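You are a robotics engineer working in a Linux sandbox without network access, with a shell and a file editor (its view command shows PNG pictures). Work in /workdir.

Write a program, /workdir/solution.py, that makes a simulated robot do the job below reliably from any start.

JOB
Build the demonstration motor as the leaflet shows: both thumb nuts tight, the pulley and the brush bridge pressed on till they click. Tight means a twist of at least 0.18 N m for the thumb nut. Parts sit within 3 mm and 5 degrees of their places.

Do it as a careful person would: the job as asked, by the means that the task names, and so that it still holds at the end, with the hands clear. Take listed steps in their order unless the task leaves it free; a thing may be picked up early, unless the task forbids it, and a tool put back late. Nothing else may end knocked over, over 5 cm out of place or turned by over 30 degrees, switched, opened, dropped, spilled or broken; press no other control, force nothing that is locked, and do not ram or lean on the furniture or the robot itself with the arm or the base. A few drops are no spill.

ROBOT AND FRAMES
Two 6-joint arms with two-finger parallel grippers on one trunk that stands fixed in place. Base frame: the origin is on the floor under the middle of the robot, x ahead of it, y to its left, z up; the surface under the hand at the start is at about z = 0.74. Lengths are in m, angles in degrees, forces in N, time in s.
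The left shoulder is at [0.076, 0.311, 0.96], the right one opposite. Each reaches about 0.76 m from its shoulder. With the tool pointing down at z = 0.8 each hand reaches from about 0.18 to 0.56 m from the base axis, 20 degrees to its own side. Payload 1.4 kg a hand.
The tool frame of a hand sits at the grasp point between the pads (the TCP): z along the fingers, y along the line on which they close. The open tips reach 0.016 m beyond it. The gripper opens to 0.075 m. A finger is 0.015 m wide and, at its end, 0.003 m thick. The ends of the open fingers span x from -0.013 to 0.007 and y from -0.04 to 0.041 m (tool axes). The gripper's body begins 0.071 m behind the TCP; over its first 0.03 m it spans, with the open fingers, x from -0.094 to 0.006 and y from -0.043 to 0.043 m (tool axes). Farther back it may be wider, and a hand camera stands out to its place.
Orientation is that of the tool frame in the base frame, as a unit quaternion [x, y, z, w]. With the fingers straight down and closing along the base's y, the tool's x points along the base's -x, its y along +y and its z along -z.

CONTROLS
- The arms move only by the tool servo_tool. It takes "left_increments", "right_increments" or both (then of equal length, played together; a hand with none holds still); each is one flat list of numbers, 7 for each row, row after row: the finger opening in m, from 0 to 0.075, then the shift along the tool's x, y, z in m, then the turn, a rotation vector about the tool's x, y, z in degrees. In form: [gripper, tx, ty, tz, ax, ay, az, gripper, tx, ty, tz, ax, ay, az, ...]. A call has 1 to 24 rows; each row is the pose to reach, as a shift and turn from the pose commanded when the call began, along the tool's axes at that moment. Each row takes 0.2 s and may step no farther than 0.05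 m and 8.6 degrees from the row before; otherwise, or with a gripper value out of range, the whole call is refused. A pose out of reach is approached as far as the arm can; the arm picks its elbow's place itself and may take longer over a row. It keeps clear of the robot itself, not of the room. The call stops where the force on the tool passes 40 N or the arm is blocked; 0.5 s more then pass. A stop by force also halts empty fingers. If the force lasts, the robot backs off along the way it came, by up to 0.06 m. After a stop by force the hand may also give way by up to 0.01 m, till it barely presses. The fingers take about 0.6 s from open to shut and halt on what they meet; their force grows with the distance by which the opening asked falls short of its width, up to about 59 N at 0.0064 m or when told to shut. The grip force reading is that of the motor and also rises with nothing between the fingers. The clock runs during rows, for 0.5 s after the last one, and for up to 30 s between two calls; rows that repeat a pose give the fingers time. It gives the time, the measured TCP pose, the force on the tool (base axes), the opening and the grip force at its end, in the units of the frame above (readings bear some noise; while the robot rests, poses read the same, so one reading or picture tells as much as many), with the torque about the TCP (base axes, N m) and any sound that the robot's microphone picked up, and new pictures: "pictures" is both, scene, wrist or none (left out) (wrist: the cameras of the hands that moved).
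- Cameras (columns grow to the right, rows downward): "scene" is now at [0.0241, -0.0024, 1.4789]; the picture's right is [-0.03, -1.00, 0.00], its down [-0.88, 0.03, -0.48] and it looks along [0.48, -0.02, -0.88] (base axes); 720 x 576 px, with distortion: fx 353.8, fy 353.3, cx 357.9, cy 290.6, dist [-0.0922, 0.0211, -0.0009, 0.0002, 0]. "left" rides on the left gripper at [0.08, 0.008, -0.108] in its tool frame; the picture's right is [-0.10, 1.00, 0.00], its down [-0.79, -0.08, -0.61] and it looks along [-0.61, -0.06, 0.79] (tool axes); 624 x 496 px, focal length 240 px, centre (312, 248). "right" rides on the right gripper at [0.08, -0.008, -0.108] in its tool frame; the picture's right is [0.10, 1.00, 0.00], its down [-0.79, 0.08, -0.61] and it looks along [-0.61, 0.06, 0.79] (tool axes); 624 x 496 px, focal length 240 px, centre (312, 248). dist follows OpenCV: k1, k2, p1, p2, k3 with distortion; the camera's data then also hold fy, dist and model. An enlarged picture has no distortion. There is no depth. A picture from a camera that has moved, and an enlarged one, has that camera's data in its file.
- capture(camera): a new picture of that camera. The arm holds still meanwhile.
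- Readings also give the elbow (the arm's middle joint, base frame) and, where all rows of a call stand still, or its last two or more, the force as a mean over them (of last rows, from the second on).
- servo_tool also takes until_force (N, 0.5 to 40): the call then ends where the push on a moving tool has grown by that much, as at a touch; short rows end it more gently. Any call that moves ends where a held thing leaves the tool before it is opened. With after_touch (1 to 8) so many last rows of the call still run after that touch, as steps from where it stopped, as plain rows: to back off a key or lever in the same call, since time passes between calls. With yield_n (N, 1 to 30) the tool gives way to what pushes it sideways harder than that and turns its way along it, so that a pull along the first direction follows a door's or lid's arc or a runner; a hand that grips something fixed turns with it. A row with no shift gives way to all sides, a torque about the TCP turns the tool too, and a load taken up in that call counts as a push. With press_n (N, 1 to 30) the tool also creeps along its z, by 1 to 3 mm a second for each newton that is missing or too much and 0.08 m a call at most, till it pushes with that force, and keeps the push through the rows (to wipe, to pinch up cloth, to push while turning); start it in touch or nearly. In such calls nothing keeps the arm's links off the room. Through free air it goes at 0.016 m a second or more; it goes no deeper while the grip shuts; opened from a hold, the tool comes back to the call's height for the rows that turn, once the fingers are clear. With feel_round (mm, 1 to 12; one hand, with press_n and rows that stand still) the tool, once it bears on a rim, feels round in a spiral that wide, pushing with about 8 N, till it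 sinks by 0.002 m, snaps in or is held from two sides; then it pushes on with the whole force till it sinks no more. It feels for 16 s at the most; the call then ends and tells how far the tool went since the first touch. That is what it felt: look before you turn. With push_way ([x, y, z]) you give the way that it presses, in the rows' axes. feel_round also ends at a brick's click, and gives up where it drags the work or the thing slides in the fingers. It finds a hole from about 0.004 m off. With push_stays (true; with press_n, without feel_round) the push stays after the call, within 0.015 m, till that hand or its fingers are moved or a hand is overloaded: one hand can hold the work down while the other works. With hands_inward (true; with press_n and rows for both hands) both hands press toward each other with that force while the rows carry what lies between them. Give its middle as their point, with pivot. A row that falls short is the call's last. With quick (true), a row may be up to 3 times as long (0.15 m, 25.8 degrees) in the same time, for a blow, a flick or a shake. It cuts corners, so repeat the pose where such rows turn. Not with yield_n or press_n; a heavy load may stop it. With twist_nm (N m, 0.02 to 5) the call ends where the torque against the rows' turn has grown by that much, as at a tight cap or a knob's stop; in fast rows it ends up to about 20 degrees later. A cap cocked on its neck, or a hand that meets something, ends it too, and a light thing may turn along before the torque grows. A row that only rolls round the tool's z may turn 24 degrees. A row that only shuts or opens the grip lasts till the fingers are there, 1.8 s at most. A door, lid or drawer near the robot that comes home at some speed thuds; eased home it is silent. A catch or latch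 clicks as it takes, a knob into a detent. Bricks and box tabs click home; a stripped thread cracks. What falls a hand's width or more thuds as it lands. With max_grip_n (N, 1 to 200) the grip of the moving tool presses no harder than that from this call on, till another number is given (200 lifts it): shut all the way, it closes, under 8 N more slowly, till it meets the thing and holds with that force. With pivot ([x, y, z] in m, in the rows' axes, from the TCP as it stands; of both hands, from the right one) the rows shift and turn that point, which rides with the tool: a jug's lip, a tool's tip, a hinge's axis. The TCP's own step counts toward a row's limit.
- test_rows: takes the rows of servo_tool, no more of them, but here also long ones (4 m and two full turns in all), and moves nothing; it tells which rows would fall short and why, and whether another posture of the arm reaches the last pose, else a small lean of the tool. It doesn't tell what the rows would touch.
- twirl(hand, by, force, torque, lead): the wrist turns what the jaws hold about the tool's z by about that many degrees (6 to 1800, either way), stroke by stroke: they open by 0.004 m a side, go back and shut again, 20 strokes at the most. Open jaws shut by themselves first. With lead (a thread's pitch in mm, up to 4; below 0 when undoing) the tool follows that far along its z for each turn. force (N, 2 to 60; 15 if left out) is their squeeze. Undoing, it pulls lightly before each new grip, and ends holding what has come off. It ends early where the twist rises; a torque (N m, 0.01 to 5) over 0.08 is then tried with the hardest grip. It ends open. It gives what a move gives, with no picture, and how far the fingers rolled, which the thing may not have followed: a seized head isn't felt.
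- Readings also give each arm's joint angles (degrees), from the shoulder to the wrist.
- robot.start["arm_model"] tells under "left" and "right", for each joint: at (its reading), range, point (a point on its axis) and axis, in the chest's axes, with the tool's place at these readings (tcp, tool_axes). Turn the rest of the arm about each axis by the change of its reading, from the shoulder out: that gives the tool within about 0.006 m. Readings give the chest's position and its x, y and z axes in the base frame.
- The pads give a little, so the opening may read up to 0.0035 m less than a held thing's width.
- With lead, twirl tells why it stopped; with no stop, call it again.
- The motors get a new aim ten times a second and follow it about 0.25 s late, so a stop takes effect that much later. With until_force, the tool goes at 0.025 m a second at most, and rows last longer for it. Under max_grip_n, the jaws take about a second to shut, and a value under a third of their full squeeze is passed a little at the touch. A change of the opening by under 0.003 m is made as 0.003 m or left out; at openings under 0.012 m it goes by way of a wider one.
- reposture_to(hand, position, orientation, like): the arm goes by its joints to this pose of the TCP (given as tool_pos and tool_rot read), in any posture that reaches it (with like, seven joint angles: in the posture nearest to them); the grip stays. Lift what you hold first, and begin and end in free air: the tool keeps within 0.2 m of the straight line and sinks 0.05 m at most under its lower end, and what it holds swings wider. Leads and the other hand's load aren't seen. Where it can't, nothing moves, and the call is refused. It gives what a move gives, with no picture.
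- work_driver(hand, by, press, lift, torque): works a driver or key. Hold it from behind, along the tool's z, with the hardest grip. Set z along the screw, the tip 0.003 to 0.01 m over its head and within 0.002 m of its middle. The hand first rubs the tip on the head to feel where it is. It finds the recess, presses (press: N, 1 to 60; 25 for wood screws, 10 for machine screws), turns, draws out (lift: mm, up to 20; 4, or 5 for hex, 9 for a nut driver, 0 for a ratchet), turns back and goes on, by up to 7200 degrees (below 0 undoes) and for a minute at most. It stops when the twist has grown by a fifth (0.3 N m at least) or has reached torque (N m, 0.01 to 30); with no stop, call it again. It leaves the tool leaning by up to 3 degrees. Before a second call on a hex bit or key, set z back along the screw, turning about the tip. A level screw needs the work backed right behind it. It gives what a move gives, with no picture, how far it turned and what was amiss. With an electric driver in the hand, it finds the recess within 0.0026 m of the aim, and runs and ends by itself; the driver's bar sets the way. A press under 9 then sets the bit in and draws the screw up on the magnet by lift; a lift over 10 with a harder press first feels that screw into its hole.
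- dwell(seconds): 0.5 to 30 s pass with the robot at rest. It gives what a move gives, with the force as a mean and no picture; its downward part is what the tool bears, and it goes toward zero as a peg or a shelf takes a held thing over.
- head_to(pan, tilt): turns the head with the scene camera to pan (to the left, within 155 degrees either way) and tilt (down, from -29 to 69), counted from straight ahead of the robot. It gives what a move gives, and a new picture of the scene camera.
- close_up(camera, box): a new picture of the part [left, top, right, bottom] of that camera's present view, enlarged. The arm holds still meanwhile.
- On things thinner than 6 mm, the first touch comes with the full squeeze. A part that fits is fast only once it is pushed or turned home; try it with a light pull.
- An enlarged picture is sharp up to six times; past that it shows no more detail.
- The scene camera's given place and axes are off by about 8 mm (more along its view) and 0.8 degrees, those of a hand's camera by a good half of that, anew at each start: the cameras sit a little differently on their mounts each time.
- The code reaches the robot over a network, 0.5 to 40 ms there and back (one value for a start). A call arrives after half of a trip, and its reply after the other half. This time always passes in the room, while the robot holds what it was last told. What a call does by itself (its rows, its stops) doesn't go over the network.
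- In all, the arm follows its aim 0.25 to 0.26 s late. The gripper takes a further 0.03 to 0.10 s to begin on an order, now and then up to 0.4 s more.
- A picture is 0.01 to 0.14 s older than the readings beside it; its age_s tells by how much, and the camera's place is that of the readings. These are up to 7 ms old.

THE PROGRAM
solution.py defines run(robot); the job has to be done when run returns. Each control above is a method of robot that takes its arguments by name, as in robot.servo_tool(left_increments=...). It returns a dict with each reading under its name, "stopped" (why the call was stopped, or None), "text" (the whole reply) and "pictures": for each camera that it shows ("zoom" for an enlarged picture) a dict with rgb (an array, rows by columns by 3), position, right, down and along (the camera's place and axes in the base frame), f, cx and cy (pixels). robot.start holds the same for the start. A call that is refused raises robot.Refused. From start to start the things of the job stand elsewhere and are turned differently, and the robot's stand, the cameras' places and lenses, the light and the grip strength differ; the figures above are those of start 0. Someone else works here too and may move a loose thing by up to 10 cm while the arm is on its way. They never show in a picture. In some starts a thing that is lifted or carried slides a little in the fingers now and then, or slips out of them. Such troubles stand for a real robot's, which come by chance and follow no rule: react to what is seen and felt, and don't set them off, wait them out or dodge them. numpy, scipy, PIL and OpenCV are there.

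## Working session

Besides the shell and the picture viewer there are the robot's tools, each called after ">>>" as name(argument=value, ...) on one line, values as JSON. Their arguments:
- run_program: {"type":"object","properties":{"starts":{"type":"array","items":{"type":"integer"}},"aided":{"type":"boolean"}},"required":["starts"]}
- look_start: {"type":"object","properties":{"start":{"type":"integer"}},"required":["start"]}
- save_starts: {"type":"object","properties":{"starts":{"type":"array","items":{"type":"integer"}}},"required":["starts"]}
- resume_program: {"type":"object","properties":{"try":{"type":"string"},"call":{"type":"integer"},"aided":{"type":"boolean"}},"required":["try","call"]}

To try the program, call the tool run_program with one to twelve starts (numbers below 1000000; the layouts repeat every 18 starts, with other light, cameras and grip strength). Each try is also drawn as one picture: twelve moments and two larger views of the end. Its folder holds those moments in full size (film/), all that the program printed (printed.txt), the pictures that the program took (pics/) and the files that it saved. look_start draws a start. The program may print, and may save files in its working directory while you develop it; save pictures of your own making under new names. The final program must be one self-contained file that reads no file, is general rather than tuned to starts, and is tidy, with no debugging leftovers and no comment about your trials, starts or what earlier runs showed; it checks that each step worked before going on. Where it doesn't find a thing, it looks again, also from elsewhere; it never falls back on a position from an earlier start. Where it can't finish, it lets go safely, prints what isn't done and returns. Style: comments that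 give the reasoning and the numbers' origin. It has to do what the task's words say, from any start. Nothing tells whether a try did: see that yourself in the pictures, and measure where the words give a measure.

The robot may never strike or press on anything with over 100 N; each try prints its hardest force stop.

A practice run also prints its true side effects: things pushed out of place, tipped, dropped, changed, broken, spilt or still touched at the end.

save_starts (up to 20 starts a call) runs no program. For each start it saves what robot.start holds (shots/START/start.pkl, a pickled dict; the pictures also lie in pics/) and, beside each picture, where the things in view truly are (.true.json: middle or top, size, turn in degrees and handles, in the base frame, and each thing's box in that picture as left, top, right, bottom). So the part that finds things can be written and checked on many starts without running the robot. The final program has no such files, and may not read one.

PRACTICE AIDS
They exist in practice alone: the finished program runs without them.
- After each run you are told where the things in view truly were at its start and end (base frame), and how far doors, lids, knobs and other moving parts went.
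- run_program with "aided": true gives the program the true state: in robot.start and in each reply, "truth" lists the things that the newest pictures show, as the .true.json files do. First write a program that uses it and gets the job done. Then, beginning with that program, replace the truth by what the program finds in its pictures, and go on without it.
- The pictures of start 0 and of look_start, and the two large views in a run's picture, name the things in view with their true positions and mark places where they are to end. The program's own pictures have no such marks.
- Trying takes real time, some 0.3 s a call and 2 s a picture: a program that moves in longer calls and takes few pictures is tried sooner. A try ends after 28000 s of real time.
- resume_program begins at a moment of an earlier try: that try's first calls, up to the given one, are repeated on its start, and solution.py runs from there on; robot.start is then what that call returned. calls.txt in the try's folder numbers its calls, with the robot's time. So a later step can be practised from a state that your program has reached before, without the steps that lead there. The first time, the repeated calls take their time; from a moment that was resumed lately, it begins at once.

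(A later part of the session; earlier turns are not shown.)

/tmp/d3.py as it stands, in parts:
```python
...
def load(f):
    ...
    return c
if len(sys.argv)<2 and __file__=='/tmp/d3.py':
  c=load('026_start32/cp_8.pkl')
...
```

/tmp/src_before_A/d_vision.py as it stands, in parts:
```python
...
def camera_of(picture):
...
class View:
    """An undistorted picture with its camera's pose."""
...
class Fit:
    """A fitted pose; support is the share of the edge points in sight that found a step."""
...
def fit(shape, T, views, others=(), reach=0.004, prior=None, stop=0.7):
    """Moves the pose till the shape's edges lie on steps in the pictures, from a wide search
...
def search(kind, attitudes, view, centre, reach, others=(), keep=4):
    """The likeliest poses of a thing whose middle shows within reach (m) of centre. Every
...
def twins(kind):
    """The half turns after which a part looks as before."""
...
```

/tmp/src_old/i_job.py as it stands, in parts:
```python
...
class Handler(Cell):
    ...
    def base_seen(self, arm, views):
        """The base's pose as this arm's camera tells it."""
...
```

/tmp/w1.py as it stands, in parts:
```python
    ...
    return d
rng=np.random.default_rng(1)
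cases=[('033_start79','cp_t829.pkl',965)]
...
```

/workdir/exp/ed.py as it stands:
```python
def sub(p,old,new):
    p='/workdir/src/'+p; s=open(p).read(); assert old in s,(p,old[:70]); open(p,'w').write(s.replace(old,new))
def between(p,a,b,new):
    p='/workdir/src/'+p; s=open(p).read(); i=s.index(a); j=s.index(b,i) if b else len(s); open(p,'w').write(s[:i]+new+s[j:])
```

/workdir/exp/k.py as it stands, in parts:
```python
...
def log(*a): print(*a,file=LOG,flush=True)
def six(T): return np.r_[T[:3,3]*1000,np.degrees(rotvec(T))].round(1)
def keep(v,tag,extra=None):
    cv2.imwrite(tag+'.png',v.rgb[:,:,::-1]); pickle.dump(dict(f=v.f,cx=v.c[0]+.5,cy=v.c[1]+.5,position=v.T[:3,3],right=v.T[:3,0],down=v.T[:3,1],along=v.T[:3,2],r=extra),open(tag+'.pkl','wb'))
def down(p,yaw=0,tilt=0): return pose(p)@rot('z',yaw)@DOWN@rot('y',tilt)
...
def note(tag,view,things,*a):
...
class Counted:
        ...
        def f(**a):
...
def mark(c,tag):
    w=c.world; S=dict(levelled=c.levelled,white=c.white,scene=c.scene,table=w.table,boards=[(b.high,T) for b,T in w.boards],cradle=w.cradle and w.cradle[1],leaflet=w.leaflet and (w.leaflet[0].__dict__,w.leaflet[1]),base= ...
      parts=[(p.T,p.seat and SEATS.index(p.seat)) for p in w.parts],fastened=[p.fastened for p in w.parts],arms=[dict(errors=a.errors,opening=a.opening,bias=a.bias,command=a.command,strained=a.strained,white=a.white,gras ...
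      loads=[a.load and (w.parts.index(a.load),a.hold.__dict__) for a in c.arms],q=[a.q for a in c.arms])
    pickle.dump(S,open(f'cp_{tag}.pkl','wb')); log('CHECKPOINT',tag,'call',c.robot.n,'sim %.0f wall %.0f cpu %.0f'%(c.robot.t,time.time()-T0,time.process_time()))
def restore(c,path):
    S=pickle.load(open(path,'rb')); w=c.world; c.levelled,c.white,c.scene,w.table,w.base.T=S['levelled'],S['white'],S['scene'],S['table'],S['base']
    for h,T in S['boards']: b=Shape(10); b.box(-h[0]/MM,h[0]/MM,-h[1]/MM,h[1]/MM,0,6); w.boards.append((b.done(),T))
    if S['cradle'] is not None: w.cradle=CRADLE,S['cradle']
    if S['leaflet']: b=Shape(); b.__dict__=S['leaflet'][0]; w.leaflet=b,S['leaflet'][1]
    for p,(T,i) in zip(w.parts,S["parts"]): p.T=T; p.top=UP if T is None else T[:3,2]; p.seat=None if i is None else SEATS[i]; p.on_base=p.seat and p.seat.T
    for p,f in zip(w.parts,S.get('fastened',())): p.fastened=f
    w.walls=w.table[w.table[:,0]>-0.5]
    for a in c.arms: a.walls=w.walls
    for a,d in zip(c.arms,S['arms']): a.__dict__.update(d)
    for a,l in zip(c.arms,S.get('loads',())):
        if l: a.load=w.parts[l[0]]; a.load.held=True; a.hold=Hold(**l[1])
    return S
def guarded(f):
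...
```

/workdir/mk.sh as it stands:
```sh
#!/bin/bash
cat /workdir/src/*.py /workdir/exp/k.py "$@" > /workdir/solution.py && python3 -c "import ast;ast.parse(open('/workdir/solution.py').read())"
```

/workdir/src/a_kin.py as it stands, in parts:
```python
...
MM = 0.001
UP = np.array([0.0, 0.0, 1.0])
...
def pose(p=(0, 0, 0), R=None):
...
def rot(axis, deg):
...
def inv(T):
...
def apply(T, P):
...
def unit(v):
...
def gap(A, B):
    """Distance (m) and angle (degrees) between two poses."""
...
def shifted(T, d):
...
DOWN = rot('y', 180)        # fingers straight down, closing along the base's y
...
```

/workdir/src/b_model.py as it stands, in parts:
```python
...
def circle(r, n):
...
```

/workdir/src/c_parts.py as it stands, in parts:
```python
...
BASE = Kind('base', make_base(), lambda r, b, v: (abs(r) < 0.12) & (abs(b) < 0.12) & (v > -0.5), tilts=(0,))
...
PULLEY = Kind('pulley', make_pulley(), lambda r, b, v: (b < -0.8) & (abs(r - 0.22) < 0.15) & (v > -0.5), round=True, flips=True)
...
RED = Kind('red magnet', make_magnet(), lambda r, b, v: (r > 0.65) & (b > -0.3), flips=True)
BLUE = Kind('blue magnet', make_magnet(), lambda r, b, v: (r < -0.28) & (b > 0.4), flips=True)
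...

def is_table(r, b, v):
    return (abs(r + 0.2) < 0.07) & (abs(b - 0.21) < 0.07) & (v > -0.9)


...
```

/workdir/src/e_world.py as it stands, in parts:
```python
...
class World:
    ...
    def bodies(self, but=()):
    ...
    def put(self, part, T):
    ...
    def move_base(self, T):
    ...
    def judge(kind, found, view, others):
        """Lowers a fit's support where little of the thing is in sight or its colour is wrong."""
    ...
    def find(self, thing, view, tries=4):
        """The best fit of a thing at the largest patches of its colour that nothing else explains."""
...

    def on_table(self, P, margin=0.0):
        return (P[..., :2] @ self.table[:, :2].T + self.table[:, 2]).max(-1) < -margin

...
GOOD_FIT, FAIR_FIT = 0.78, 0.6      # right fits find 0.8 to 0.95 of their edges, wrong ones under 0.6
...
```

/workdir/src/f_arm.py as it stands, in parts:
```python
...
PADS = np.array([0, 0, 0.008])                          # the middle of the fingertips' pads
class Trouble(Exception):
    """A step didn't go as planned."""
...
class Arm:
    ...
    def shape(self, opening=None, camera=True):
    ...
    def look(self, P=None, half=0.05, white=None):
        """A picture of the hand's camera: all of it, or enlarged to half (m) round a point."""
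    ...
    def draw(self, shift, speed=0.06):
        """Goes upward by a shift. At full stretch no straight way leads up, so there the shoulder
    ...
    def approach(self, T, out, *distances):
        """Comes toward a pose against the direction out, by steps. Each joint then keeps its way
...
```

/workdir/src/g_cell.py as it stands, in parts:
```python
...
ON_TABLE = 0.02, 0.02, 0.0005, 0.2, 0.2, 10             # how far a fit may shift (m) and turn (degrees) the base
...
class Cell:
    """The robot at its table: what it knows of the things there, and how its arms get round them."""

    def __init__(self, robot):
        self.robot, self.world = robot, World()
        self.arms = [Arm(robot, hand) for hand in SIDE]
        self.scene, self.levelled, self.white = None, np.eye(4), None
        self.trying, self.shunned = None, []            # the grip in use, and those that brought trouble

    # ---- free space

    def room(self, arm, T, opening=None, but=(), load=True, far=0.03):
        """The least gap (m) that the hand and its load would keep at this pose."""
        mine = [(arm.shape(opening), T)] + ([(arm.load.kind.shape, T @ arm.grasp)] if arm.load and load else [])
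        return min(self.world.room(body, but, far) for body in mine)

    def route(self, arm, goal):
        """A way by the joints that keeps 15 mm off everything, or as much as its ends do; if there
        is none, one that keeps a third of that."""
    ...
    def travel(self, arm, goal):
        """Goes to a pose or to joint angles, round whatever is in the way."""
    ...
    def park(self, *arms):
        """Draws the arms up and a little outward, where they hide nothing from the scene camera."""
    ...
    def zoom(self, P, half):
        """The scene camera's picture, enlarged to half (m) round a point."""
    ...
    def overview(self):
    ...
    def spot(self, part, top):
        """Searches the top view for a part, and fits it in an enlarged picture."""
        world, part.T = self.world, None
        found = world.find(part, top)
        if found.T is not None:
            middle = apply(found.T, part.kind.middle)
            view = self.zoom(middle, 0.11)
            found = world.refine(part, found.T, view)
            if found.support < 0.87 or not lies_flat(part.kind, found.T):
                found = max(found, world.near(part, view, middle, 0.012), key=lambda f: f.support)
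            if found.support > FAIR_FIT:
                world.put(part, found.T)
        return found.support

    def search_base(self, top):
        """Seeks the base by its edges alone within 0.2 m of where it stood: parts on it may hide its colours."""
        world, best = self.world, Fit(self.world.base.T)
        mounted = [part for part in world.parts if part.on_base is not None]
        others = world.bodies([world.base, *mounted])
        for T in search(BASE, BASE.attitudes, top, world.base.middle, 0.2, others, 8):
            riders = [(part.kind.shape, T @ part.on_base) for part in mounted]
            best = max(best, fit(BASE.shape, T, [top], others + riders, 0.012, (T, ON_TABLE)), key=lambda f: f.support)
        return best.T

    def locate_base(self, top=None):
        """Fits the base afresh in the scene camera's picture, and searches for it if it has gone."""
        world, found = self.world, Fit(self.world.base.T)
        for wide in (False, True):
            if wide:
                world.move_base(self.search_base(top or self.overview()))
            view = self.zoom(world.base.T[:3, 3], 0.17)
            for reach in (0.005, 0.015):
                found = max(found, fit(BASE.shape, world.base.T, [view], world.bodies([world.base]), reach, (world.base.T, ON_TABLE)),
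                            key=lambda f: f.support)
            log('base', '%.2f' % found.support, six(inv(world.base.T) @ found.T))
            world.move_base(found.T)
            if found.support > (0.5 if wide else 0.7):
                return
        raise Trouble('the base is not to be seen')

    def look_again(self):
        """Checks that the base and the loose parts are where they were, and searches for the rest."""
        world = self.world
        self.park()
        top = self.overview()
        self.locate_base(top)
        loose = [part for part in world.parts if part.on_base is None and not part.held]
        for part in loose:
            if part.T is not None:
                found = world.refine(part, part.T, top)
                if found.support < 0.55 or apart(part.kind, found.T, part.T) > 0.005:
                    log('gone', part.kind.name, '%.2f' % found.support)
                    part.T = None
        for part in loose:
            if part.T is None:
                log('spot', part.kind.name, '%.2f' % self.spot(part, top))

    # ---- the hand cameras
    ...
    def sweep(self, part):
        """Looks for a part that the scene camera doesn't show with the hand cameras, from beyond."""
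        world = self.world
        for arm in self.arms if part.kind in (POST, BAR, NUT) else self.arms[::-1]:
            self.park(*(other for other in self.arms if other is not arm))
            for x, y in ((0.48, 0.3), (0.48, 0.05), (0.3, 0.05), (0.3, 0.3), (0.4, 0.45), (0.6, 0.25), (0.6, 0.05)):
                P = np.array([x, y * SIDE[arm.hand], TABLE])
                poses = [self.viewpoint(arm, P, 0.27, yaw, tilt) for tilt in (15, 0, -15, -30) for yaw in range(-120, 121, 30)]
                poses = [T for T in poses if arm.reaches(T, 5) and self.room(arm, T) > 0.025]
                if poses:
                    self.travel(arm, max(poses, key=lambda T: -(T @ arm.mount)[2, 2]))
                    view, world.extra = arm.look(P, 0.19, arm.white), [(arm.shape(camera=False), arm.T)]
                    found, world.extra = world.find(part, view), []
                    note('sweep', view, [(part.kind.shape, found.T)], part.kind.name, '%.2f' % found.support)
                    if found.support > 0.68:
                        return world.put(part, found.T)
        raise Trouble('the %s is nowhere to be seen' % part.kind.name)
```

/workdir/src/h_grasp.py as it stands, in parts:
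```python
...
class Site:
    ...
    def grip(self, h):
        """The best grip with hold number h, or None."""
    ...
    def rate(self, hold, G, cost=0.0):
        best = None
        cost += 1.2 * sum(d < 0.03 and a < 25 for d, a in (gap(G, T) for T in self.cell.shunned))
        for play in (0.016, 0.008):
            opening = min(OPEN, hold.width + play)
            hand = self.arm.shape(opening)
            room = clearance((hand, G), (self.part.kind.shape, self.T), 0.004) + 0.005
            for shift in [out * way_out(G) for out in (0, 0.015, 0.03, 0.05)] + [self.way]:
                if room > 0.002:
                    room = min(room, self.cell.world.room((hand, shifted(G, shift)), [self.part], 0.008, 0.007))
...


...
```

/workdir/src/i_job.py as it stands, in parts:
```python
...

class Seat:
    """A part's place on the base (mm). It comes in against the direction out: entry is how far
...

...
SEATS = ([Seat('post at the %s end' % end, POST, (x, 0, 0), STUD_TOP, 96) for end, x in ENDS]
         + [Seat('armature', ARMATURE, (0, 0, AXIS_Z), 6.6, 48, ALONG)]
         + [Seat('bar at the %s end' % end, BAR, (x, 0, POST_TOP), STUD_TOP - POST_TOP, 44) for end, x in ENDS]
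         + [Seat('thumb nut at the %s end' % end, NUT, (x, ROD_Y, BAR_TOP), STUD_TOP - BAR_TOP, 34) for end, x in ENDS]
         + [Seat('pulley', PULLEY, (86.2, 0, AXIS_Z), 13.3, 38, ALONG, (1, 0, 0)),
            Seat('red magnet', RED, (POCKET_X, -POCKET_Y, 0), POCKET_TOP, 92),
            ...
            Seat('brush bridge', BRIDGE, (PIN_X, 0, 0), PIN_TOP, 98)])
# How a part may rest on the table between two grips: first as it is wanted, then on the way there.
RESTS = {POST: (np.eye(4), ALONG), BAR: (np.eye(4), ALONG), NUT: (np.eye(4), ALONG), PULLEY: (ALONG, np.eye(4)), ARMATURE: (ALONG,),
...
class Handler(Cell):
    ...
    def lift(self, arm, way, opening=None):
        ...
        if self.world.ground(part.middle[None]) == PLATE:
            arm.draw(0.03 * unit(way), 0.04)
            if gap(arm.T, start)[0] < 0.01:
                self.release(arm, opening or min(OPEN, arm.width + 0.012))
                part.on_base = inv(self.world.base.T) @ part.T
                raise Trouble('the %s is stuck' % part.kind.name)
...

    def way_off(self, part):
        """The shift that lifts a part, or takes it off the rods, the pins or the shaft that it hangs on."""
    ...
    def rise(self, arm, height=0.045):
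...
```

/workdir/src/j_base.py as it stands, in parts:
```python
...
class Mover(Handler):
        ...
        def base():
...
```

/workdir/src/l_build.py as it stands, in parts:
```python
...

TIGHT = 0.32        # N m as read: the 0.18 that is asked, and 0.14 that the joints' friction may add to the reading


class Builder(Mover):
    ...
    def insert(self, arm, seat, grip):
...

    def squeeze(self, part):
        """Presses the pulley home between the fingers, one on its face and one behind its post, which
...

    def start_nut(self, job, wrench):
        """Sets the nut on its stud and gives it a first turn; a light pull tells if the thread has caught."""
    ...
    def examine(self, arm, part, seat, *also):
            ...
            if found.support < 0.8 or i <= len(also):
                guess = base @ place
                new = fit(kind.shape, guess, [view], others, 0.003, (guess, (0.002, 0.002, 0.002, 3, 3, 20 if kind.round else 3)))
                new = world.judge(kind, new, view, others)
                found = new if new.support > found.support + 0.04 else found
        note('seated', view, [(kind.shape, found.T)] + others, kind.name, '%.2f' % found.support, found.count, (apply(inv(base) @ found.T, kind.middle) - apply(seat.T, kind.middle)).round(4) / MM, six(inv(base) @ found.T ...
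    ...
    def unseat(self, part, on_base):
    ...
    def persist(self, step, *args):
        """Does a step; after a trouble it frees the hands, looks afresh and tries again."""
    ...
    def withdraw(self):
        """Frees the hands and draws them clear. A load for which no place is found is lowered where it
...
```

```bash
cd /workdir; cat > /tmp/e1.py <<'EOF'
import sys; sys.path.insert(0,'/workdir/exp')
from ed import *
sub('g_cell.py','''        for T in search(BASE, BASE.attitudes, top, world.base.middle, 0.2, others, 8):
            riders = [(part.kind.shape, T @ part.on_base) for part in mounted]
            best = max(best, fit(BASE.shape, T, [top], others + riders, 0.012, (T, ON_TABLE)), key=lambda f: f.support)
        return best.T
''','''        for guess in search(BASE, BASE.attitudes, top, world.base.middle, 0.2, others, 8):
            for yaw, (x, y) in itertools.product((0, -6, 6), np.vstack([(0, 0), circle(0.014, 4)])):
                if best.support < GOOD_FIT:
                    T = guess @ pose((x, y, 0)) @ rot('z', yaw)
                    riders = [(part.kind.shape, T @ part.on_base) for part in mounted]
                    best = max(best, fit(BASE.shape, T, [top], others + riders, 0.012, (T, ON_TABLE)), key=lambda f: f.support)
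        return best.T
''')
sub('g_cell.py','''if found.support > (0.5 if wide else 0.7):''','''if found.support > (FAIR_FIT if wide else 0.7):''')
EOF
python3 /tmp/e1.py; ./mk.sh; python3 /tmp/w1.py; sed -i 's/default_rng(1)/default_rng(2)/' /tmp/w1.py; python3 /tmp/w1.py | awk '$3>=8'
```

```text
033_start79 cp_t829.pkl 7 [157.3 105.3  -0.    0.2   0.1   6.1] 0.90 0.2 s
033_start46 cp_t190.pkl 1 [ 0.1 -0.2 -0.2  0.   0.   0. ] 0.82 0.2 s
033_start46 cp_t854.pkl 10 [ 0.2 -0.1 -0.1 -0.1  0.   0.1] 0.76 2.8 s
033_start46 cp_t86.pkl 0 [ 0.2 -0.2 -0.1  0.1  0.   0.1] 0.84 0.2 s
033_start48 cp_t247.pkl 1 [ 0.2 -0.2 -0.3  0.1 -0.   0. ] 0.90 0.3 s
033_start48 cp_t566.pkl 6 [ 0.3 -0.3 -0.3  0.   0.   0. ] 0.88 0.2 s
033_start48 cp_t844.pkl 8 [ 0.2 -0.2 -0.3  0.   0.   0.1] 0.88 0.2 s
033_start48 cp_t945.pkl 9 [ 0.  -0.1 -0.3 -0.  -0.   0.1] 0.87 0.5 s
033_start52 cp_t285.pkl 4 [-0.   0.3 -0.  -0.  -0.  -0.1] 0.90 0.2 s
033_start55 cp_t368.pkl 5 [-0.2  0.   0.1  0.  -0.2 -0.1] 0.87 0.2 s
033_start56 cp_t267.pkl 3 [-0.3 -0.3 -0.1  0.1 -0.  -0.1] 0.80 0.2 s
033_start56 cp_t802.pkl 10 [-0.3 -0.1 -0.   0.  -0.   0. ] 0.84 0.2 s
033_start59 cp_t666.pkl 8 [-0.3 -0.1 -0.   0.  -0.  -0.1] 0.85 0.2 s
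033_start63 cp_t1180.pkl 10 [ 0.1 -0.3 -0.1  0.   0.   0. ] 0.78 2.3 s
033_start63 cp_t258.pkl 3 [ 0.1 -0.3 -0.1  0.   0.  -0. ] 0.83 0.2 s
033_start63 cp_t663.pkl 8 [ 0.  -0.4 -0.2  0.   0.   0. ] 0.85 0.2 s
033_start63 cp_t905.pkl 10 [ 0.1 -0.1 -0.2 -0.   0.1  0.1] 0.80 2.7 s
033_start67 cp_t861.pkl 10 [ 0.  -0.2 -0.2  0.   0.   0. ] 0.79 3.1 s
033_start79 cp_t172.pkl 1 [ 0.3 -0.2 -0.1  0.1 -0.1 -0. ] 0.86 0.2 s
033_start79 cp_t503.pkl 6 [ 0.4 -0.2 -0.1  0.   0.1  0. ] 0.86 0.2 s
033_start79 cp_t829.pkl 7 [ 0.4 -0.2 -0.1  0.   0.   0.1] 0.87 0.6 s
033_start46 cp_t854.pkl 10 [ 0.2 -0.1 -0.1 -0.1  0.   0.1] 0.76 3.1 s
033_start48 cp_t844.pkl 8 [ 0.1 -0.2 -0.3  0.   0.   0.1] 0.88 0.2 s
033_start48 cp_t945.pkl 9 [ 0.1 -0.1 -0.3 -0.  -0.   0.1] 0.87 0.3 s
033_start56 cp_t802.pkl 10 [-0.3 -0.1 -0.   0.  -0.   0. ] 0.84 0.2 s
033_start59 cp_t666.pkl 8 [-0.2 -0.1 -0.1  0.  -0.  -0. ] 0.85 0.4 s
033_start63 cp_t1180.pkl 10 [ 0.1 -0.2 -0.2 -0.1  0.   0.1] 0.79 0.9 s
033_start63 cp_t663.pkl 8 [ 0.1 -0.4 -0.2  0.   0.1 -0. ] 0.85 0.3 s
033_start63 cp_t905.pkl 10 [ 0.  -0.1 -0.2 -0.1  0.   0.1] 0.80 0.5 s
033_start67 cp_t861.pkl 10 [ 0.1 -0.1 -0.2 -0.   0.   0.1] 0.79 2.4 s
```

```bash
cd /workdir; cat > /tmp/e1.py <<'EOF'
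import sys; sys.path.insert(0,'/workdir/exp')
from ed import *
between('g_cell.py','    def locate_base(self, top=None):','    def look_again(self):','''    def locate_base(self, top=None):
        """Fits the base afresh in the scene camera's picture, and searches for it if it has gone."""
        world, before = self.world, self.world.base.T
        for wide in (False, True):
            if wide:
                world.move_base(self.search_base(top or self.overview()))
            T, view = world.base.T, self.zoom(world.base.T[:3, 3], 0.17)
            found = max((fit(BASE.shape, T, [view], world.bodies([world.base]), reach, (T, ON_TABLE)) for reach in (0.005, 0.015)),
                        key=lambda f: f.support)
            log('base', '%.2f' % found.support, six(inv(world.base.T) @ found.T))
            if found.support > (FAIR_FIT if wide else 0.7):
                return world.move_base(found.T)
        world.move_base(before)
        raise Trouble('the base is not to be seen')

''')
sub('g_cell.py','''    # ---- free space
''','''    def troubles_at(self, T):
        """How often a grip like this one has brought trouble."""
        return sum(d < 0.03 and a < 25 for d, a in (gap(T, S) for S in self.shunned))

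    # ---- free space
''')
sub('h_grasp.py','''1.2 * sum(d < 0.03 and a < 25 for d, a in (gap(G, T) for T in self.cell.shunned))''','''1.2 * self.cell.troubles_at(G)''')
between('l_build.py','    def squeeze(self, part):','    def start_nut(','''    def squeezes(self, part):
        """Ways to put one finger on the pulley's face and the other behind its post, clear of the
        armature and of the nut: each a merit, an arm and its pose in the base's frame."""
        base = self.world.base.T
        for (y, z), yaw, tilt, arm in itertools.product(((-0.013, 0.046), (-0.006, 0.058)), (90, 270), range(-45, 46, 15), self.arms):
            G = pose((0.0805, y, z)) @ rot('z', yaw) @ DOWN @ rot('y', tilt) @ pose((0, 0, -0.016))
            spare = min(arm.spare(base @ G), arm.spare(shifted(base @ G, 0.04 * UP)))
            if spare > 3:
                room = self.room(arm, base @ G, SQUEEZE_OPEN, far=0.004) + self.room(arm, base @ G, 0.041, [part], far=0.0005)
                yield min(spare, 15) + 3000 * room - 6 * self.troubles_at(base @ G), arm, G

    def squeeze(self, part):
        """Presses the pulley home between the fingers, which can't slide the base. Askew it may stick,
        so there are three tries. If none gives a click, it has to go on the other way round."""
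        for _ in range(3):
            _, arm, G = max(self.squeezes(part), key=lambda option: option[0])
            self.trying = self.world.base.T @ G
            self.park(*(other for other in self.arms if other is not arm))
            arm.grip(SQUEEZE_OPEN)
            self.travel(arm, shifted(self.trying, 0.04 * UP))
            G, arm.clicked = self.base_seen(arm, part.middle) @ G, False
            arm.approach(G, UP, 0.025, 0.015, 0.007, 0)
            if gap(arm.T, G)[0] > 0.005:
                raise Trouble('the fingers met something beside the pulley')
            for force in (10, 22, 32, 45):              # a light first touch lets it slide in square
                if not arm.clicked:
                    arm.grip(0.0, force)
                    log('  squeeze', arm.hand, force, arm.width, arm.clicked, six(inv(G) @ arm.T))
            arm.grip(SQUEEZE_OPEN)
            part.fastened = arm.clicked
            self.rise(arm)
            if part.fastened:
                return
            self.shunned.append(G)
        self.unseat(part, part.seat.T @ twins(PULLEY)[2])

''')
sub('l_build.py','''may add to the reading
''','''may add to the reading
SQUEEZE_OPEN = 0.056    # post and pulley span 40 mm when it is home, and up to 48 mm before
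''')
sub('i_job.py','''            arm.draw(0.03 * unit(way), 0.04)
            if gap(arm.T, start)[0] < 0.01:
''','''            arm.draw(0.03 * unit(way), 0.04)
            log('  drawn', (arm.T - start)[:3, 3] / MM, arm.force, unit(way))
            if gap(arm.T, start)[0] < 0.01 or way[2] < 0.001 and self.towed(arm, (arm.T - start)[:3, 3]):
''')
sub('i_job.py','''    def way_off(self, part):''','''    def towed(self, arm, shift):
        """Whether the base has slid along with the hand by this shift, as it may if the load has jammed."""
        world, before = self.world, self.world.base.T
        view, fits = arm.look(apply(arm.T, PADS) - shift, 0.12), []
        for T in (shifted(before, shift), before):
            world.move_base(T)
            others = world.bodies([world.base]) + [(arm.shape(camera=False), arm.T), (arm.load.kind.shape, arm.T @ arm.grasp)]
            fits.append(max((fit(BASE.shape, T, [view], others, reach, (T, ON_TABLE)) for reach in (0.006, 0.015)), key=lambda f: f.support))
        note('towed', view, [(BASE.shape, fits[1].T)] + others, '%.2f %.2f' % (fits[0].support, fits[1].support), six(inv(before) @ fits[0].T), six(inv(before) @ fits[1].T))
        best = max(fits, key=lambda f: f.support)
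        if best.support > 0.55:
            world.move_base(best.T)
        return (world.base.T - before)[:3, 3] @ unit(shift) > np.linalg.norm(shift) - 0.012

    def way_off(self, part):''')
EOF
python3 /tmp/e1.py; cat > exp/r79c.py <<'EOF'
def run(robot):
    c=Builder(Counted(robot)); restore(c,'/workdir/runs/033_start79/cp_t829.pkl')
    def go():
        c.persist(c.fit_part,SEATS[7]); log('STEP DONE'); c.withdraw()
    guarded(go)
EOF
./mk.sh exp/r79c.py
```

```text
(no output)
```

>>> resume_program(try="033_start79", call=829, aided=true)

```text
start 79: the program ran to its end; ended at 1345 s after 76 calls; force stops 0; side effects: dm pulley is still touched; picture: runs/040_start79/film.png
truly, at the start (base frame, m): motor base middle [0.412, -0.019, 0.785], turned -150.0 degrees; bearing post middle [0.532, 0.275, 0.773], turned -167.0 degrees; bearing bar middle [0.416, 0.153, 0.752], turned 128.0 degrees; bearing post middle [0.457, 0.251, 0.773], turned 51.0 degrees; bearing bar middle [0.332, 0.115, 0.749], turned -91.0 degrees; armature middle [0.36, -0.309, 0.776], turned 0.0 degrees; red magnet middle [0.606, -0.38, 0.75], turned 62.0 degrees; blue magnet middle [0.443, -0.252, 0.781], turned -98.0 degrees; thumb nut middle [0.482, 0.14, 0.751], turned 67.0 degrees; pulley middle [0.53, -0.249, 0.753], turned 66.0 degrees; brush bridge middle [0.286, -0.242, 0.753], turned 180.0 degrees; bearing board middle [0.439, 0.243, 0.743], turned -84.0 degrees; armature board middle [0.43, -0.31, 0.759], turned -90.0 degrees; motor leaflet middle [0.717, -0.056, 0.873], turned -95.0 degrees
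truly, at the end (base frame, m): motor base middle [0.375, -0.033, 0.785], turned -122.0 degrees; bearing post middle [0.338, -0.093, 0.785], turned -122.0 degrees; bearing bar middle [0.413, 0.026, 0.818], turned 58.0 degrees; bearing post middle [0.412, 0.026, 0.785], turned 58.0 degrees; bearing bar middle [0.338, -0.093, 0.818], turned 59.0 degrees; armature middle [0.372, -0.039, 0.808], turned 148.0 degrees; red magnet middle [0.606, -0.38, 0.75], turned 62.0 degrees; blue magnet middle [0.443, -0.252, 0.781], turned -98.0 degrees; thumb nut middle [0.352, -0.101, 0.831], turned -103.0 degrees; thumb nut middle [0.426, 0.018, 0.831], turned -101.0 degrees; pulley middle [0.325, -0.115, 0.808], turned -33.0 degrees; brush bridge middle [0.286, -0.242, 0.753], turned 180.0 degrees; armature board middle [0.43, -0.31, 0.759], turned -90.0 degrees; motor leaflet middle [0.717, -0.056, 0.873], turned -95.0 degrees; bearing board middle [0.438, 0.243, 0.743], turned -84.0 degrees
Trying again: the pulley is not where it was
Trying again: the pulley is not where it was
Trying again: the pulley is not where it was
Trying again: the pulley is not where it was
Trying again: the pulley is not where it was
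Trying again: the pulley is not where it was
Trying again: the pulley is not where it was
gave up the pulley is not where it was
```

```bash
cd /workdir; grep -v "  feed" runs/040_start79/log.txt | cut -c1-190
```

```text
PLAN pulley 5.3 [('r', -120, 34, np.float64(0.8), np.float64(0.5)), ('r', 60, 34, np.float64(0.4), np.float64(0.8))]
n001_sight pulley 0.00 0.002 [0. 0. 0.] [ 10.6  38.8 -33. ]
TROUBLE the pulley is not where it was
base 0.88 [ 0.  -0.   0.1  0.   0.   0. ]
spot pulley 0.80
CHECKPOINT t11 call 11 sim 1201 wall 26 cpu 5
PLAN pulley 6.8 [('r', -135, 34, np.float64(0.7), np.float64(0.5)), ('r', 105, 34, np.float64(0.1), np.float64(0.1)), ('r', 38, 34, np.float64(0.6), np.float64(1.7))]
n002_sight pulley 0.20 0.002 [-1.1  0.6  3.3] [ 1.9  2.4 -1.3]
TROUBLE the pulley is not where it was
base 0.88 [0.  0.  0.1 0.  0.  0. ]
spot pulley 0.77
CHECKPOINT t22 call 22 sim 1219 wall 60 cpu 10
PLAN pulley 8.0 [('r', -135, 34, np.float64(2.0), np.float64(1.3)), ('r', 60, 34, np.float64(0.4), np.float64(2.0))]
RESTATE right [ 0.1  0.7 -0.1 -0.  -0.3  0. ] [-0.  -0.5 -0.6  0.9 -0.9  0.3] None
n003_sight pulley 0.35 0.002 [-1.6  0.  38.7] [41.8 34.9 -3.4]
TROUBLE the pulley is not where it was
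base 0.88 [-0.   0.   0.1  0.   0.   0. ]
spot pulley 0.77
CHECKPOINT t33 call 33 sim 1238 wall 92 cpu 14
PLAN pulley 4.8 [('l', 90, 34, np.float64(1.0), np.float64(0.0)), ('l', -90, 34, np.float64(0.0), np.float64(1.8))]
n004_sight pulley 0.48 0.002 [ 46.3 -31.2   5.2] [-12.4  -3.8   6.5]
TROUBLE the pulley is not where it was
base 0.88 [-0.   0.   0.1  0.   0.   0. ]
spot pulley 0.76
CHECKPOINT t47 call 47 sim 1268 wall 134 cpu 21
PLAN pulley 6.0 [('l', 90, 34, np.float64(2.2), np.float64(0.0)), ('l', -90, 34, np.float64(0.0), np.float64(1.8))]
n005_sight pulley 0.42 0.002 [ 45.1 -30.4   7.9] [-12.4  -5.1   5.5]
TROUBLE the pulley is not where it was
base 0.88 [ 0.  -0.   0.1  0.   0.  -0. ]
spot pulley 0.78
CHECKPOINT t60 call 60 sim 1297 wall 175 cpu 28
PLAN pulley 7.2 [('l', 90, 34, np.float64(3.4), np.float64(0.0)), ('l', -90, 34, np.float64(0.0), np.float64(1.8))]
n006_sight pulley 0.38 0.002 [ 49.7 -32.5  -9.3] [-13.3  -6.    1.7]
TROUBLE the pulley is not where it was
base 0.88 [ 0.   0.   0.1  0.   0.  -0. ]
spot pulley 0.75
CHECKPOINT t73 call 73 sim 1328 wall 223 cpu 38
PLAN pulley 7.7 [('r', -135, 34, np.float64(3.4), np.float64(0.4)), ('l', -90, 34, np.float64(0.0), np.float64(1.8))]
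n007_sight pulley 0.39 0.002 [-1.3  0.7  2.5] [32.6 24.2  0.7]
TROUBLE the pulley is not where it was
GAVE UP the pulley is not where it was
```

```bash
cd /workdir; cat > /tmp/e1.py <<'EOF'
import sys; sys.path.insert(0,'/workdir/exp')
from ed import *
s=open('/workdir/src/i_job.py').read()
a=s.index('class Seat:'); b=s.index('# How a part may rest on the table')
block=s[a:b]
open('/workdir/src/i_job.py','w').write(s[:a]+s[b:])
sub('c_parts.py','''def is_table(r, b, v):''',block+'''

def is_table(r, b, v):''')
sub('e_world.py','''    def on_table(self, P, margin=0.0):''','''    def fit_on_base(self, kind, guess, view, others):
        """Fits a part whose place the base all but fixes."""
        found = fit(kind.shape, guess, [view], others, 0.003, (guess, (0.002, 0.002, 0.002, 3, 3, 20 if kind.round else 3)))
        return self.judge(kind, found, view, others)

    def find_hanging(self, part, view):
        """A part that was lost on its way in may hang on the rods, the pins or the shaft. Returns whether it does."""
        seats = [seat for seat in SEATS if seat.kind is part.kind and all(other.seat is not seat for other in self.parts)]
        fits = [self.fit_on_base(part.kind, self.base.T @ shifted(seat.T, out * seat.out), view, self.bodies([part]))
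                for seat in seats for out in np.arange(0, min(seat.entry, 0.02), 0.004)]
        found = max(fits, key=lambda f: f.support)
        log('hanging', part.kind.name, '%.2f' % found.support, found.count)
        if found.support > 0.72:
            part.T, part.on_base, part.top = found.T, inv(self.base.T) @ found.T, found.T[:3, 2]
        return found.support > 0.72

    def on_table(self, P, margin=0.0):''')
sub('l_build.py','''                guess = base @ place
                new = fit(kind.shape, guess, [view], others, 0.003, (guess, (0.002, 0.002, 0.002, 3, 3, 20 if kind.round else 3)))
                new = world.judge(kind, new, view, others)
''','''                new = world.fit_on_base(kind, base @ place, view, others)
''')
sub('g_cell.py','''            if part.T is None:
                log('spot', part.kind.name, '%.2f' % self.spot(part, top))
''','''            if part.T is None and not world.find_hanging(part, self.zoom(world.base.middle, 0.13)):
                self.spot(part, top)
''')
sub('g_cell.py','''            if found.support > FAIR_FIT:
                world.put(part, found.T)
        return found.support
''','''            if found.support > FAIR_FIT:
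                world.put(part, found.T)
        log('spot', part.kind.name, '%.2f' % found.support)
''')
sub('g_cell.py','''                    found, world.extra = world.find(part, view), []
                    note('sweep', view, [(part.kind.shape, found.T)], part.kind.name, '%.2f' % found.support)
                    if found.support > 0.68:
                        return world.put(part, found.T)
''','''                    found = Fit(None) if world.find_hanging(part, view) else world.find(part, view)
                    world.extra = []
                    note('sweep', view, [(part.kind.shape, found.T)], part.kind.name, '%.2f' % found.support)
                    if found.support > 0.68:
                        world.put(part, found.T)
                    if part.T is not None:
                        return
''')
EOF
python3 /tmp/e1.py; python3 - <<'EOF'
s=open('/workdir/exp/k.py').read()
s=s.replace("fastened=[p.fastened for p in w.parts],","fastened=[p.fastened for p in w.parts],on_base=[p.on_base for p in w.parts],")
s=s.replace("    w.walls=w.table","    for p,f in zip(w.parts,S.get('on_base',())): p.on_base=f\n    w.walls=w.table")
open('/workdir/exp/k.py','w').write(s)
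EOF
./mk.sh; cat > /tmp/w2.py <<'EOF'
__file__='x'; exec(open('/tmp/d3.py').read())
import glob,re
def pic(run,n):
    d=json.load(open('/workdir/runs/%s/pics/%03d_zoom.json'%(run,n))); d['rgb']=cv2.imread('/workdir/runs/%s/pics/%03d_zoom.png'%(run,n))[:,:,::-1].copy()
    return d
cases=[]
for f in sorted(glob.glob('/workdir/runs/03[03]_start*/cp_t*.pkl')):
    run=f.split('/')[-2]; n=int(re.search(r'cp_t(\d+)',f).group(1))
    for k in range(n,n+70):
        try:
            a,b=pic(run,k),pic(run,k+1)
            if a['f']<760 and b['f']<760 and a['position'][2]>1.3 and a['cx']>b['cx']: cases.append((run,f.split('/')[-1],k+2)); break
        except Exception as e: pass
out=[]
def log(*a): out.append(a)
TP,FP={},{}
for run,cp,n in cases:
    c=load(run+'/'+cp); w=c.world; p=pic(run,n); view=View(p,c.levelled@camera_of(p),c.white)
    last=max([SEATS.index(p.seat) for p in w.parts if p.seat],default=-1)
    for part in w.parts:
        if part.seat and SEATS.index(part.seat)<last-1: continue
        keep_=part.T,part.seat,part.on_base
        part.T=part.seat=part.on_base=None
        w.find_hanging(part,view); (TP if keep_[1] else FP).setdefault(part.kind.name,[]).append(float(out[-1][2]))
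        part.T,part.seat,part.on_base=keep_
for k in TP: print('TP',k,sorted(TP[k]))
for k in FP: print('FP',k,sorted(FP[k])[-8:])
EOF
python3 /tmp/w2.py
```

```text
TP post [0.78, 0.85, 0.86, 0.87, 0.91, 0.92, 0.92]
TP armature [0.76, 0.78, 0.81, 0.83, 0.84]
TP bar [0.87, 0.88, 0.89, 0.89, 0.9, 0.91, 0.91, 0.91, 0.91, 0.91, 0.91, 0.92, 0.92, 0.92, 0.94]
TP nut [0.87, 0.89, 0.89, 0.89, 0.9, 0.91, 0.91, 0.91, 0.91, 0.91, 0.91, 0.91, 0.92, 0.92, 0.92, 0.94]
TP red magnet [0.91, 0.95, 0.95, 0.96, 0.98, 0.99]
TP blue magnet [0.81, 0.92, 0.95, 0.96, 0.96]
TP pulley [0.85, 0.87, 0.91, 0.95]
FP armature [0.1, 0.14, 0.14, 0.14, 0.16, 0.18]
FP red magnet [0.44, 0.45, 0.47, 0.5, 0.57, 0.64, 0.66, 0.7]
FP blue magnet [0.36, 0.41, 0.42, 0.43, 0.45, 0.45, 0.45, 0.51]
FP post [0.08, 0.1, 0.1, 0.1, 0.11, 0.11, 0.12, 0.18]
FP bridge [0.26, 0.27, 0.31, 0.31, 0.32, 0.34, 0.35, 0.38]
FP pulley [0.19, 0.19, 0.2, 0.2, 0.21, 0.22, 0.22, 0.92]
FP bar [0.42, 0.45, 0.45, 0.45, 0.45, 0.46, 0.46, 0.52]
FP nut [0.28, 0.3, 0.36, 0.36, 0.37, 0.37, 0.49, 0.49]
```

```bash
cd /workdir; cat > /tmp/e1.py <<'EOF'
import sys; sys.path.insert(0,'/workdir/exp')
from ed import *
sub('e_world.py','''        seats = [seat for seat in SEATS if seat.kind is part.kind and all(other.seat is not seat for other in self.parts)]
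''','''        if part.kind in (RED, BLUE):                    # these stand on the plate, and their pockets look much like them
            return False
        seats = [seat for seat in SEATS if seat.kind is part.kind and all(other.seat is not seat for other in self.parts)]
''')
EOF
python3 /tmp/e1.py; cat > exp/r79c.py <<'EOF'
def run(robot):
    c=Builder(Counted(robot)); restore(c,'/workdir/runs/033_start79/cp_t829.pkl')
    def go():
        part=next(p for p in c.world.parts if p.kind is PULLEY); part.T=None
        c.look_again(); log(six(inv(SEATS[7].T)@part.on_base))
        part.on_base=part.on_base@twins(PULLEY)[2]; c.world.move_base(c.world.base.T); part.top=part.T[:3,2]
        c.persist(c.fit_part,SEATS[7]); log('STEP DONE'); c.withdraw()
    guarded(go)
EOF
./mk.sh exp/r79c.py
```

```text
(no output)
```

>>> resume_program(try="033_start79", call=829, aided=true)

```text
start 79: the program ran to its end; ended at 1548 s after 257 calls; force stops 0; side effects: none; picture: runs/041_start79/film.png
truly, at the start (base frame, m): motor base middle [0.412, -0.019, 0.785], turned -150.0 degrees; bearing post middle [0.532, 0.275, 0.773], turned -167.0 degrees; bearing bar middle [0.416, 0.153, 0.752], turned 128.0 degrees; bearing post middle [0.457, 0.251, 0.773], turned 51.0 degrees; bearing bar middle [0.332, 0.115, 0.749], turned -91.0 degrees; armature middle [0.36, -0.309, 0.776], turned 0.0 degrees; red magnet middle [0.606, -0.38, 0.75], turned 62.0 degrees; blue magnet middle [0.443, -0.252, 0.781], turned -98.0 degrees; thumb nut middle [0.482, 0.14, 0.751], turned 67.0 degrees; pulley middle [0.53, -0.249, 0.753], turned 66.0 degrees; brush bridge middle [0.286, -0.242, 0.753], turned 180.0 degrees; bearing board middle [0.439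, 0.243, 0.743], turned -84.0 degrees; armature board middle [0.43, -0.31, 0.759], turned -90.0 degrees; motor leaflet middle [0.717, -0.056, 0.873], turned -95.0 degrees
truly, at the end (base frame, m): motor base middle [0.376, -0.033, 0.785], turned -122.0 degrees; bearing post middle [0.338, -0.093, 0.785], turned -122.0 degrees; bearing bar middle [0.413, 0.026, 0.818], turned 58.0 degrees; bearing post middle [0.412, 0.026, 0.785], turned 58.0 degrees; bearing bar middle [0.338, -0.093, 0.818], turned 59.0 degrees; armature middle [0.372, -0.039, 0.808], turned -32.0 degrees; red magnet middle [0.606, -0.38, 0.75], turned 62.0 degrees; blue magnet middle [0.443, -0.252, 0.781], turned -98.0 degrees; thumb nut middle [0.352, -0.101, 0.831], turned -102.0 degrees; thumb nut middle [0.426, 0.018, 0.831], turned -101.0 degrees; pulley middle [0.326, -0.112, 0.808], turned 148.0 degrees; brush bridge middle [0.286, -0.242, 0.753], turned 180.0 degrees; armature board middle [0.43, -0.31, 0.759], turned -90.0 degrees; bearing board middle [0.438, 0.243, 0.743], turned -84.0 degrees
Trying again: the right arm was stopped: stopped in row 18 (right hand): the held thing left the tool; the commanded pose is now the measured one
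Trying again: the pulley doesn't sit in its place
```

```bash
cd /workdir; grep -v "  feed" runs/041_start79/log.txt | cut -c1-190
```

```text
base 0.88 [ 0.  -0.   0.1  0.   0.   0. ]
hanging pulley 0.80 194
[ 0.8 -0.4  1.5 -1.2  2.8 -0.5]
PLAN pulley 4.9 [('r', -120, 34, np.float64(0.8), np.float64(0.5)), ('r', 60, 34, np.float64(0.4), np.float64(0.8))]
n001_sight pulley 0.89 0.002 [-1.8  1.1 -1.2] [-1.6 -0.1  1.6]
pick right pulley lean -120 w 32.7/34.0 [-0.3  0.  -0.   0.4 -0.2 -0.1] drop 2.0 [ 0.18 -0.75  1.94]
  drawn [-13.78 -23.7    2.48] [1.1 1.4 0. ] [-0.53 -0.85  0.  ]
n002_towed 0.51 0.92 [24.3 -0.3  3.   0.   0.  -0.4] [ 0.4  0.9  0.1  0.2  0.3 -0.2]
n003_held pulley 0.85 174 [-0.3 -0.1 -0.4  1.4  0.1 -0.6]
  SAYS 17 servo_tool ['stopped in row 18 (right hand): the held thing left the tool; the commanded pose is now the measured one']
STOPPED right stopped in row 18 (right hand): the held thing left the tool; the commanded pose is now the measured one
TROUBLE the right arm was stopped: stopped in row 18 (right hand): the held thing left the tool; the commanded pose is now the measured one
base 0.89 [-0.4 -0.8  0.1  0.   0.   0.2]
hanging pulley 0.16 212
spot pulley 0.79
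CHECKPOINT t28 call 28 sim 1218 wall 61 cpu 8
PLAN pulley 3.4 [('r', 90, 34, np.float64(0.0), np.float64(0.0)), ('r', 60, 34, np.float64(0.2), np.float64(0.8))]
n004_sight pulley 0.89 0.002 [-0.7  0.6 -0.1] [-4.6 -1.5  2. ]
pick right pulley lean 90 w 32.3/34.0 [ 0.  -1.1  1.   0.3  0.2  0.1] drop 0.1 [-0.79  0.31  0.3 ]
n005_held pulley 0.90 167 [ 0.9 -0.1 -0.8 -0.6  0.2  0. ]
n006_held pulley 0.90 171 [-0.  -0.   0.1 -1.   0.   0.1]
down [ 0.6 -0.  -1.3  0.1  0.1  0.2] [ 0.5 -0.7  7.3]
PLAN pulley 2.4 [('r', 60, 34, np.float64(0.2), np.float64(0.8))]
n007_sight pulley 0.88 0.002 [-1.   0.  -0.2] [-4.2  0.   2.4]
pick right pulley lean 60 w 32.7/34.0 [ 0.3 -0.6  2.   0.1 -0.2 -0.2] drop -0.3 [0.12 0.   0.29]
n008_held pulley 0.89 172 [-1.  -0.1 -0.1  0.3  0.3 -0.2]
n009_held pulley 0.88 172 [ 0.  -0.  -0.1  0.2 -0.2 -0.1]
n010_base 0.93 146 [-0.7 -1.3  0.1  0.3  0.5  0.1]
n011_held pulley 0.86 172 [ 0.   0.  -0.1 -0.1 -0.1 -0.1]
n012_base 0.93 170 [-0.9 -1.1  0.   0.1  0.7  0. ]
lined [18.3 -0.4  0.1  0.1  0.1  0.2]
CHECKPOINT press_pulley call 74 sim 1279 wall 155 cpu 13
  press 4 [-2.1  0.5  1.4  0.   0.3 -0.2] [-3.3 -4.6  0.2] False
  press 6 [-2.6  0.7  1.4  0.1 -0.3 -0.3] [-4.6 -7.4  1.1] False
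  press 8 [-3.4  0.4  1.7  0.  -0.2 -0.3] [-6.2 -9.8  0.9] False
  press 10 [-3.8  0.5  1.7  0.1 -0.2 -0.4] [ -6.6 -11.    1.5] False
  press 12 [-4.2  0.9  1.9  0.1 -0.1 -0.3] [ -9.1 -12.2   1.1] False
  press 14 [-4.6  1.   1.7  0.2 -0.1 -0.5] [ -7.9 -14.6   4.5] False
  press 16 [-4.9  0.8  1.7  0.1 -0.1 -0.3] [ -7.7 -17.1   7.4] False
  press 18 [-5.1  0.9  1.4  0.1 -0.3 -0.4] [-10.4 -17.4   8.2] False
RESTATE left [-0.5  0.4 -0.8  0.2 -0.  -0.4] [ 0.3 -0.4  0.   0.3  0.2  0.2] None
n013_base 0.85 263 [-0.4  1.9  1.4 -0.  -0.  -0.2]
  squeeze left 10 0.038 False [ 1.6  1.4  0.6 -0.   0.6 -0. ]
  squeeze left 22 0.0376 False [ 1.6  1.4  0.7  0.1  0.6 -0. ]
  squeeze left 32 0.0372 False [ 1.6  1.1  0.5  0.1  0.6 -0. ]
  squeeze left 45 0.0369 False [ 1.7  1.   0.4  0.1  0.7 -0. ]
n014_base 0.90 259 [-2.1 -0.7  0.4 -0.7  0.6  0.3]
  squeeze right 10 0.038 False [-0.1  0.7  1.6 -0.2 -0.3  0.4]
  squeeze right 22 0.0376 False [-0.3  0.8  1.6 -0.2 -0.3  0.4]
  squeeze right 32 0.0376 False [-0.1  0.7  1.6 -0.2 -0.3  0.4]
  squeeze right 45 0.0369 False [-0.2  0.9  1.5 -0.2 -0.3  0.4]
n015_base 0.87 262 [-0.3  2.1  1.3  0.  -0.1 -0.3]
  squeeze left 10 0.0376 False [ 0.9  1.  -0.4  0.4  0.2 -0.4]
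  squeeze left 22 0.0372 False [ 0.8  1.  -0.4  0.4  0.2 -0.3]
  squeeze left 32 0.0372 False [ 0.8  1.  -0.4  0.4  0.2 -0.4]
  squeeze left 45 0.0369 False [ 0.8  1.  -0.5  0.5  0.2 -0.3]
TROUBLE the pulley doesn't sit in its place
base 0.88 [-0.1 -0.   0.1  0.   0.   0. ]
CHECKPOINT t147 call 147 sim 1397 wall 377 cpu 15
PLAN pulley 5.7 [('r', -135, 34, np.float64(0.8), np.float64(0.4)), ('r', -75, 34, np.float64(0.1), np.float64(0.1)), ('r', 60, 34, np.float64(0.2), np.float64(0.8))]
n016_sight pulley 0.89 0.002 [ 0.4 -0.2 -0.5] [-0.7  1.8  0.2]
pick right pulley lean -135 w 32.7/34.0 [ 1.4 -0.6 -0.5  0.2  0.1  0.1] drop 2.0 [-0.06 -0.66  1.1 ]
  drawn [-13.41 -23.69   2.  ] [-0.3  0.3 -1.3] [-0.53 -0.85  0.  ]
n017_towed 0.51 0.87 [23.8  1.8 -0.  -0.   0.1 -0.1] [ 0.1  1.5 -0.4  0.2  0.3 -0.4]
n018_held pulley 0.77 127 [-0.6 -0.1 -0.8  0.8 -0.6 -0.5]
n019_held pulley 0.79 127 [-0.2  0.   0.5  0.4  1.2 -0.4]
down [ 1.1  0.6 -1.6  0.2 -0.1 -0.1] [-1.7  0.8  6.2]
PLAN pulley 3.5 [('r', -75, 34, np.float64(0.1), np.float64(0.1)), ('r', 60, 34, np.float64(0.2), np.float64(0.8))]
n020_sight pulley 0.88 0.002 [-0.3  0.5  0.7] [-1.5  3.7  2.6]
pick right pulley lean -75 w 31.9/34.0 [-1.   0.1  0.8  0.2 -0.1 -0. ] drop -0.6 [ 0.9  -0.87  1.49]
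n021_held pulley 0.91 175 [-0.7 -0.1  0.8  0.1 -0.1 -0. ]
n022_held pulley 0.89 175 [-0.  0.  0.  0.  0.  0.]
down [ 1.4  0.5 -0.1 -0.1 -0.1  0.1] [0.8 0.7 5.2]
PLAN pulley 2.4 [('r', 60, 34, np.float64(0.2), np.float64(0.8))]
n023_sight pulley 0.88 0.002 [-1.   0.6 -0.1] [0.9 1.6 2.6]
pick right pulley lean 60 w 31.9/34.0 [ 0.5 -0.7  0.4  0.1  0.1  0. ] drop -0.5 [-0.04  0.05  0.65]
n024_held pulley 0.95 158 [-0.2 -0.1  0.7 -0.2  0.3  0. ]
n025_held pulley 0.92 158 [ 0.1 -0.  -0.1 -0.1 -0.1  0.1]
n026_base 0.92 149 [-0.8 -2.4  0.1  0.2  0.7  0.5]
n027_held pulley 0.88 158 [ 0.  -0.  -0.  -0.   0.1  0.1]
n028_base 0.93 179 [-1.  -2.7  0.2  0.   0.7  0.5]
lined [18.2  0.  -0.1  0.  -0.2  0. ]
CHECKPOINT press_pulley call 217 sim 1491 wall 531 cpu 22
n029_held pulley 0.90 158 [ 0.  -0.   0.   0.1  0.1 -0.1]
n030_base 0.93 194 [-1.  -2.5  0.1  0.1  0.6  0.5]
  press 4 [-0.9 -0.7  0.7 -0.3 -0.4 -0.3] [-3.5 -4.8 -0.2] False
  press 6 [-1.6 -0.5  0.9 -0.3 -0.2 -0.3] [-2.5 -6.2  1.6] False
  press 8 [-2.1 -0.4  0.8 -0.2 -0.2 -0.4] [-5.4 -8.5  2.6] False
  press 10 [-2.6 -0.3  1.  -0.2 -0.2 -0.4] [ -5.4 -10.2   1.7] False
  press 12 [-3.2 -0.   1.3 -0.2  0.  -0.2] [ -8.1 -12.6   0.5] False
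  press 14 [-3.4  0.2  1.1 -0.  -0.1 -0.4] [ -9.1 -15.    4.1] False
  press 16 [-3.7  0.2  1.   0.  -0.1 -0.2] [-10.3 -15.1   5.8] False
  press 18 [-4.2  0.2  0.9  0.  -0.1 -0.2] [-12.2 -18.4   9.3] False
n031_base 0.73 265 [-0.7 -1.7  0.5 -0.7  0.1  0.5]
  squeeze right 10 0.0391 False [-1.   0.1  1.3  0.2 -0.1 -0.5]
  squeeze right 22 0.0388 False [-1.5 -0.   1.   0.2 -0.1 -0.5]
  SAYS 248 servo_tool ['heard: snap']
  squeeze right 32 0.0376 True [-0.7 -0.1  1.3  0.1 -0.1 -0.3]
n032_base 0.87 251 [-2.1 -1.3  0.7 -0.7  0.5  0.5]
n033_seated pulley 0.74 168 [-1.  -0.8  0.4] [ 0.6  0.  -0.3]
STEP DONE
```

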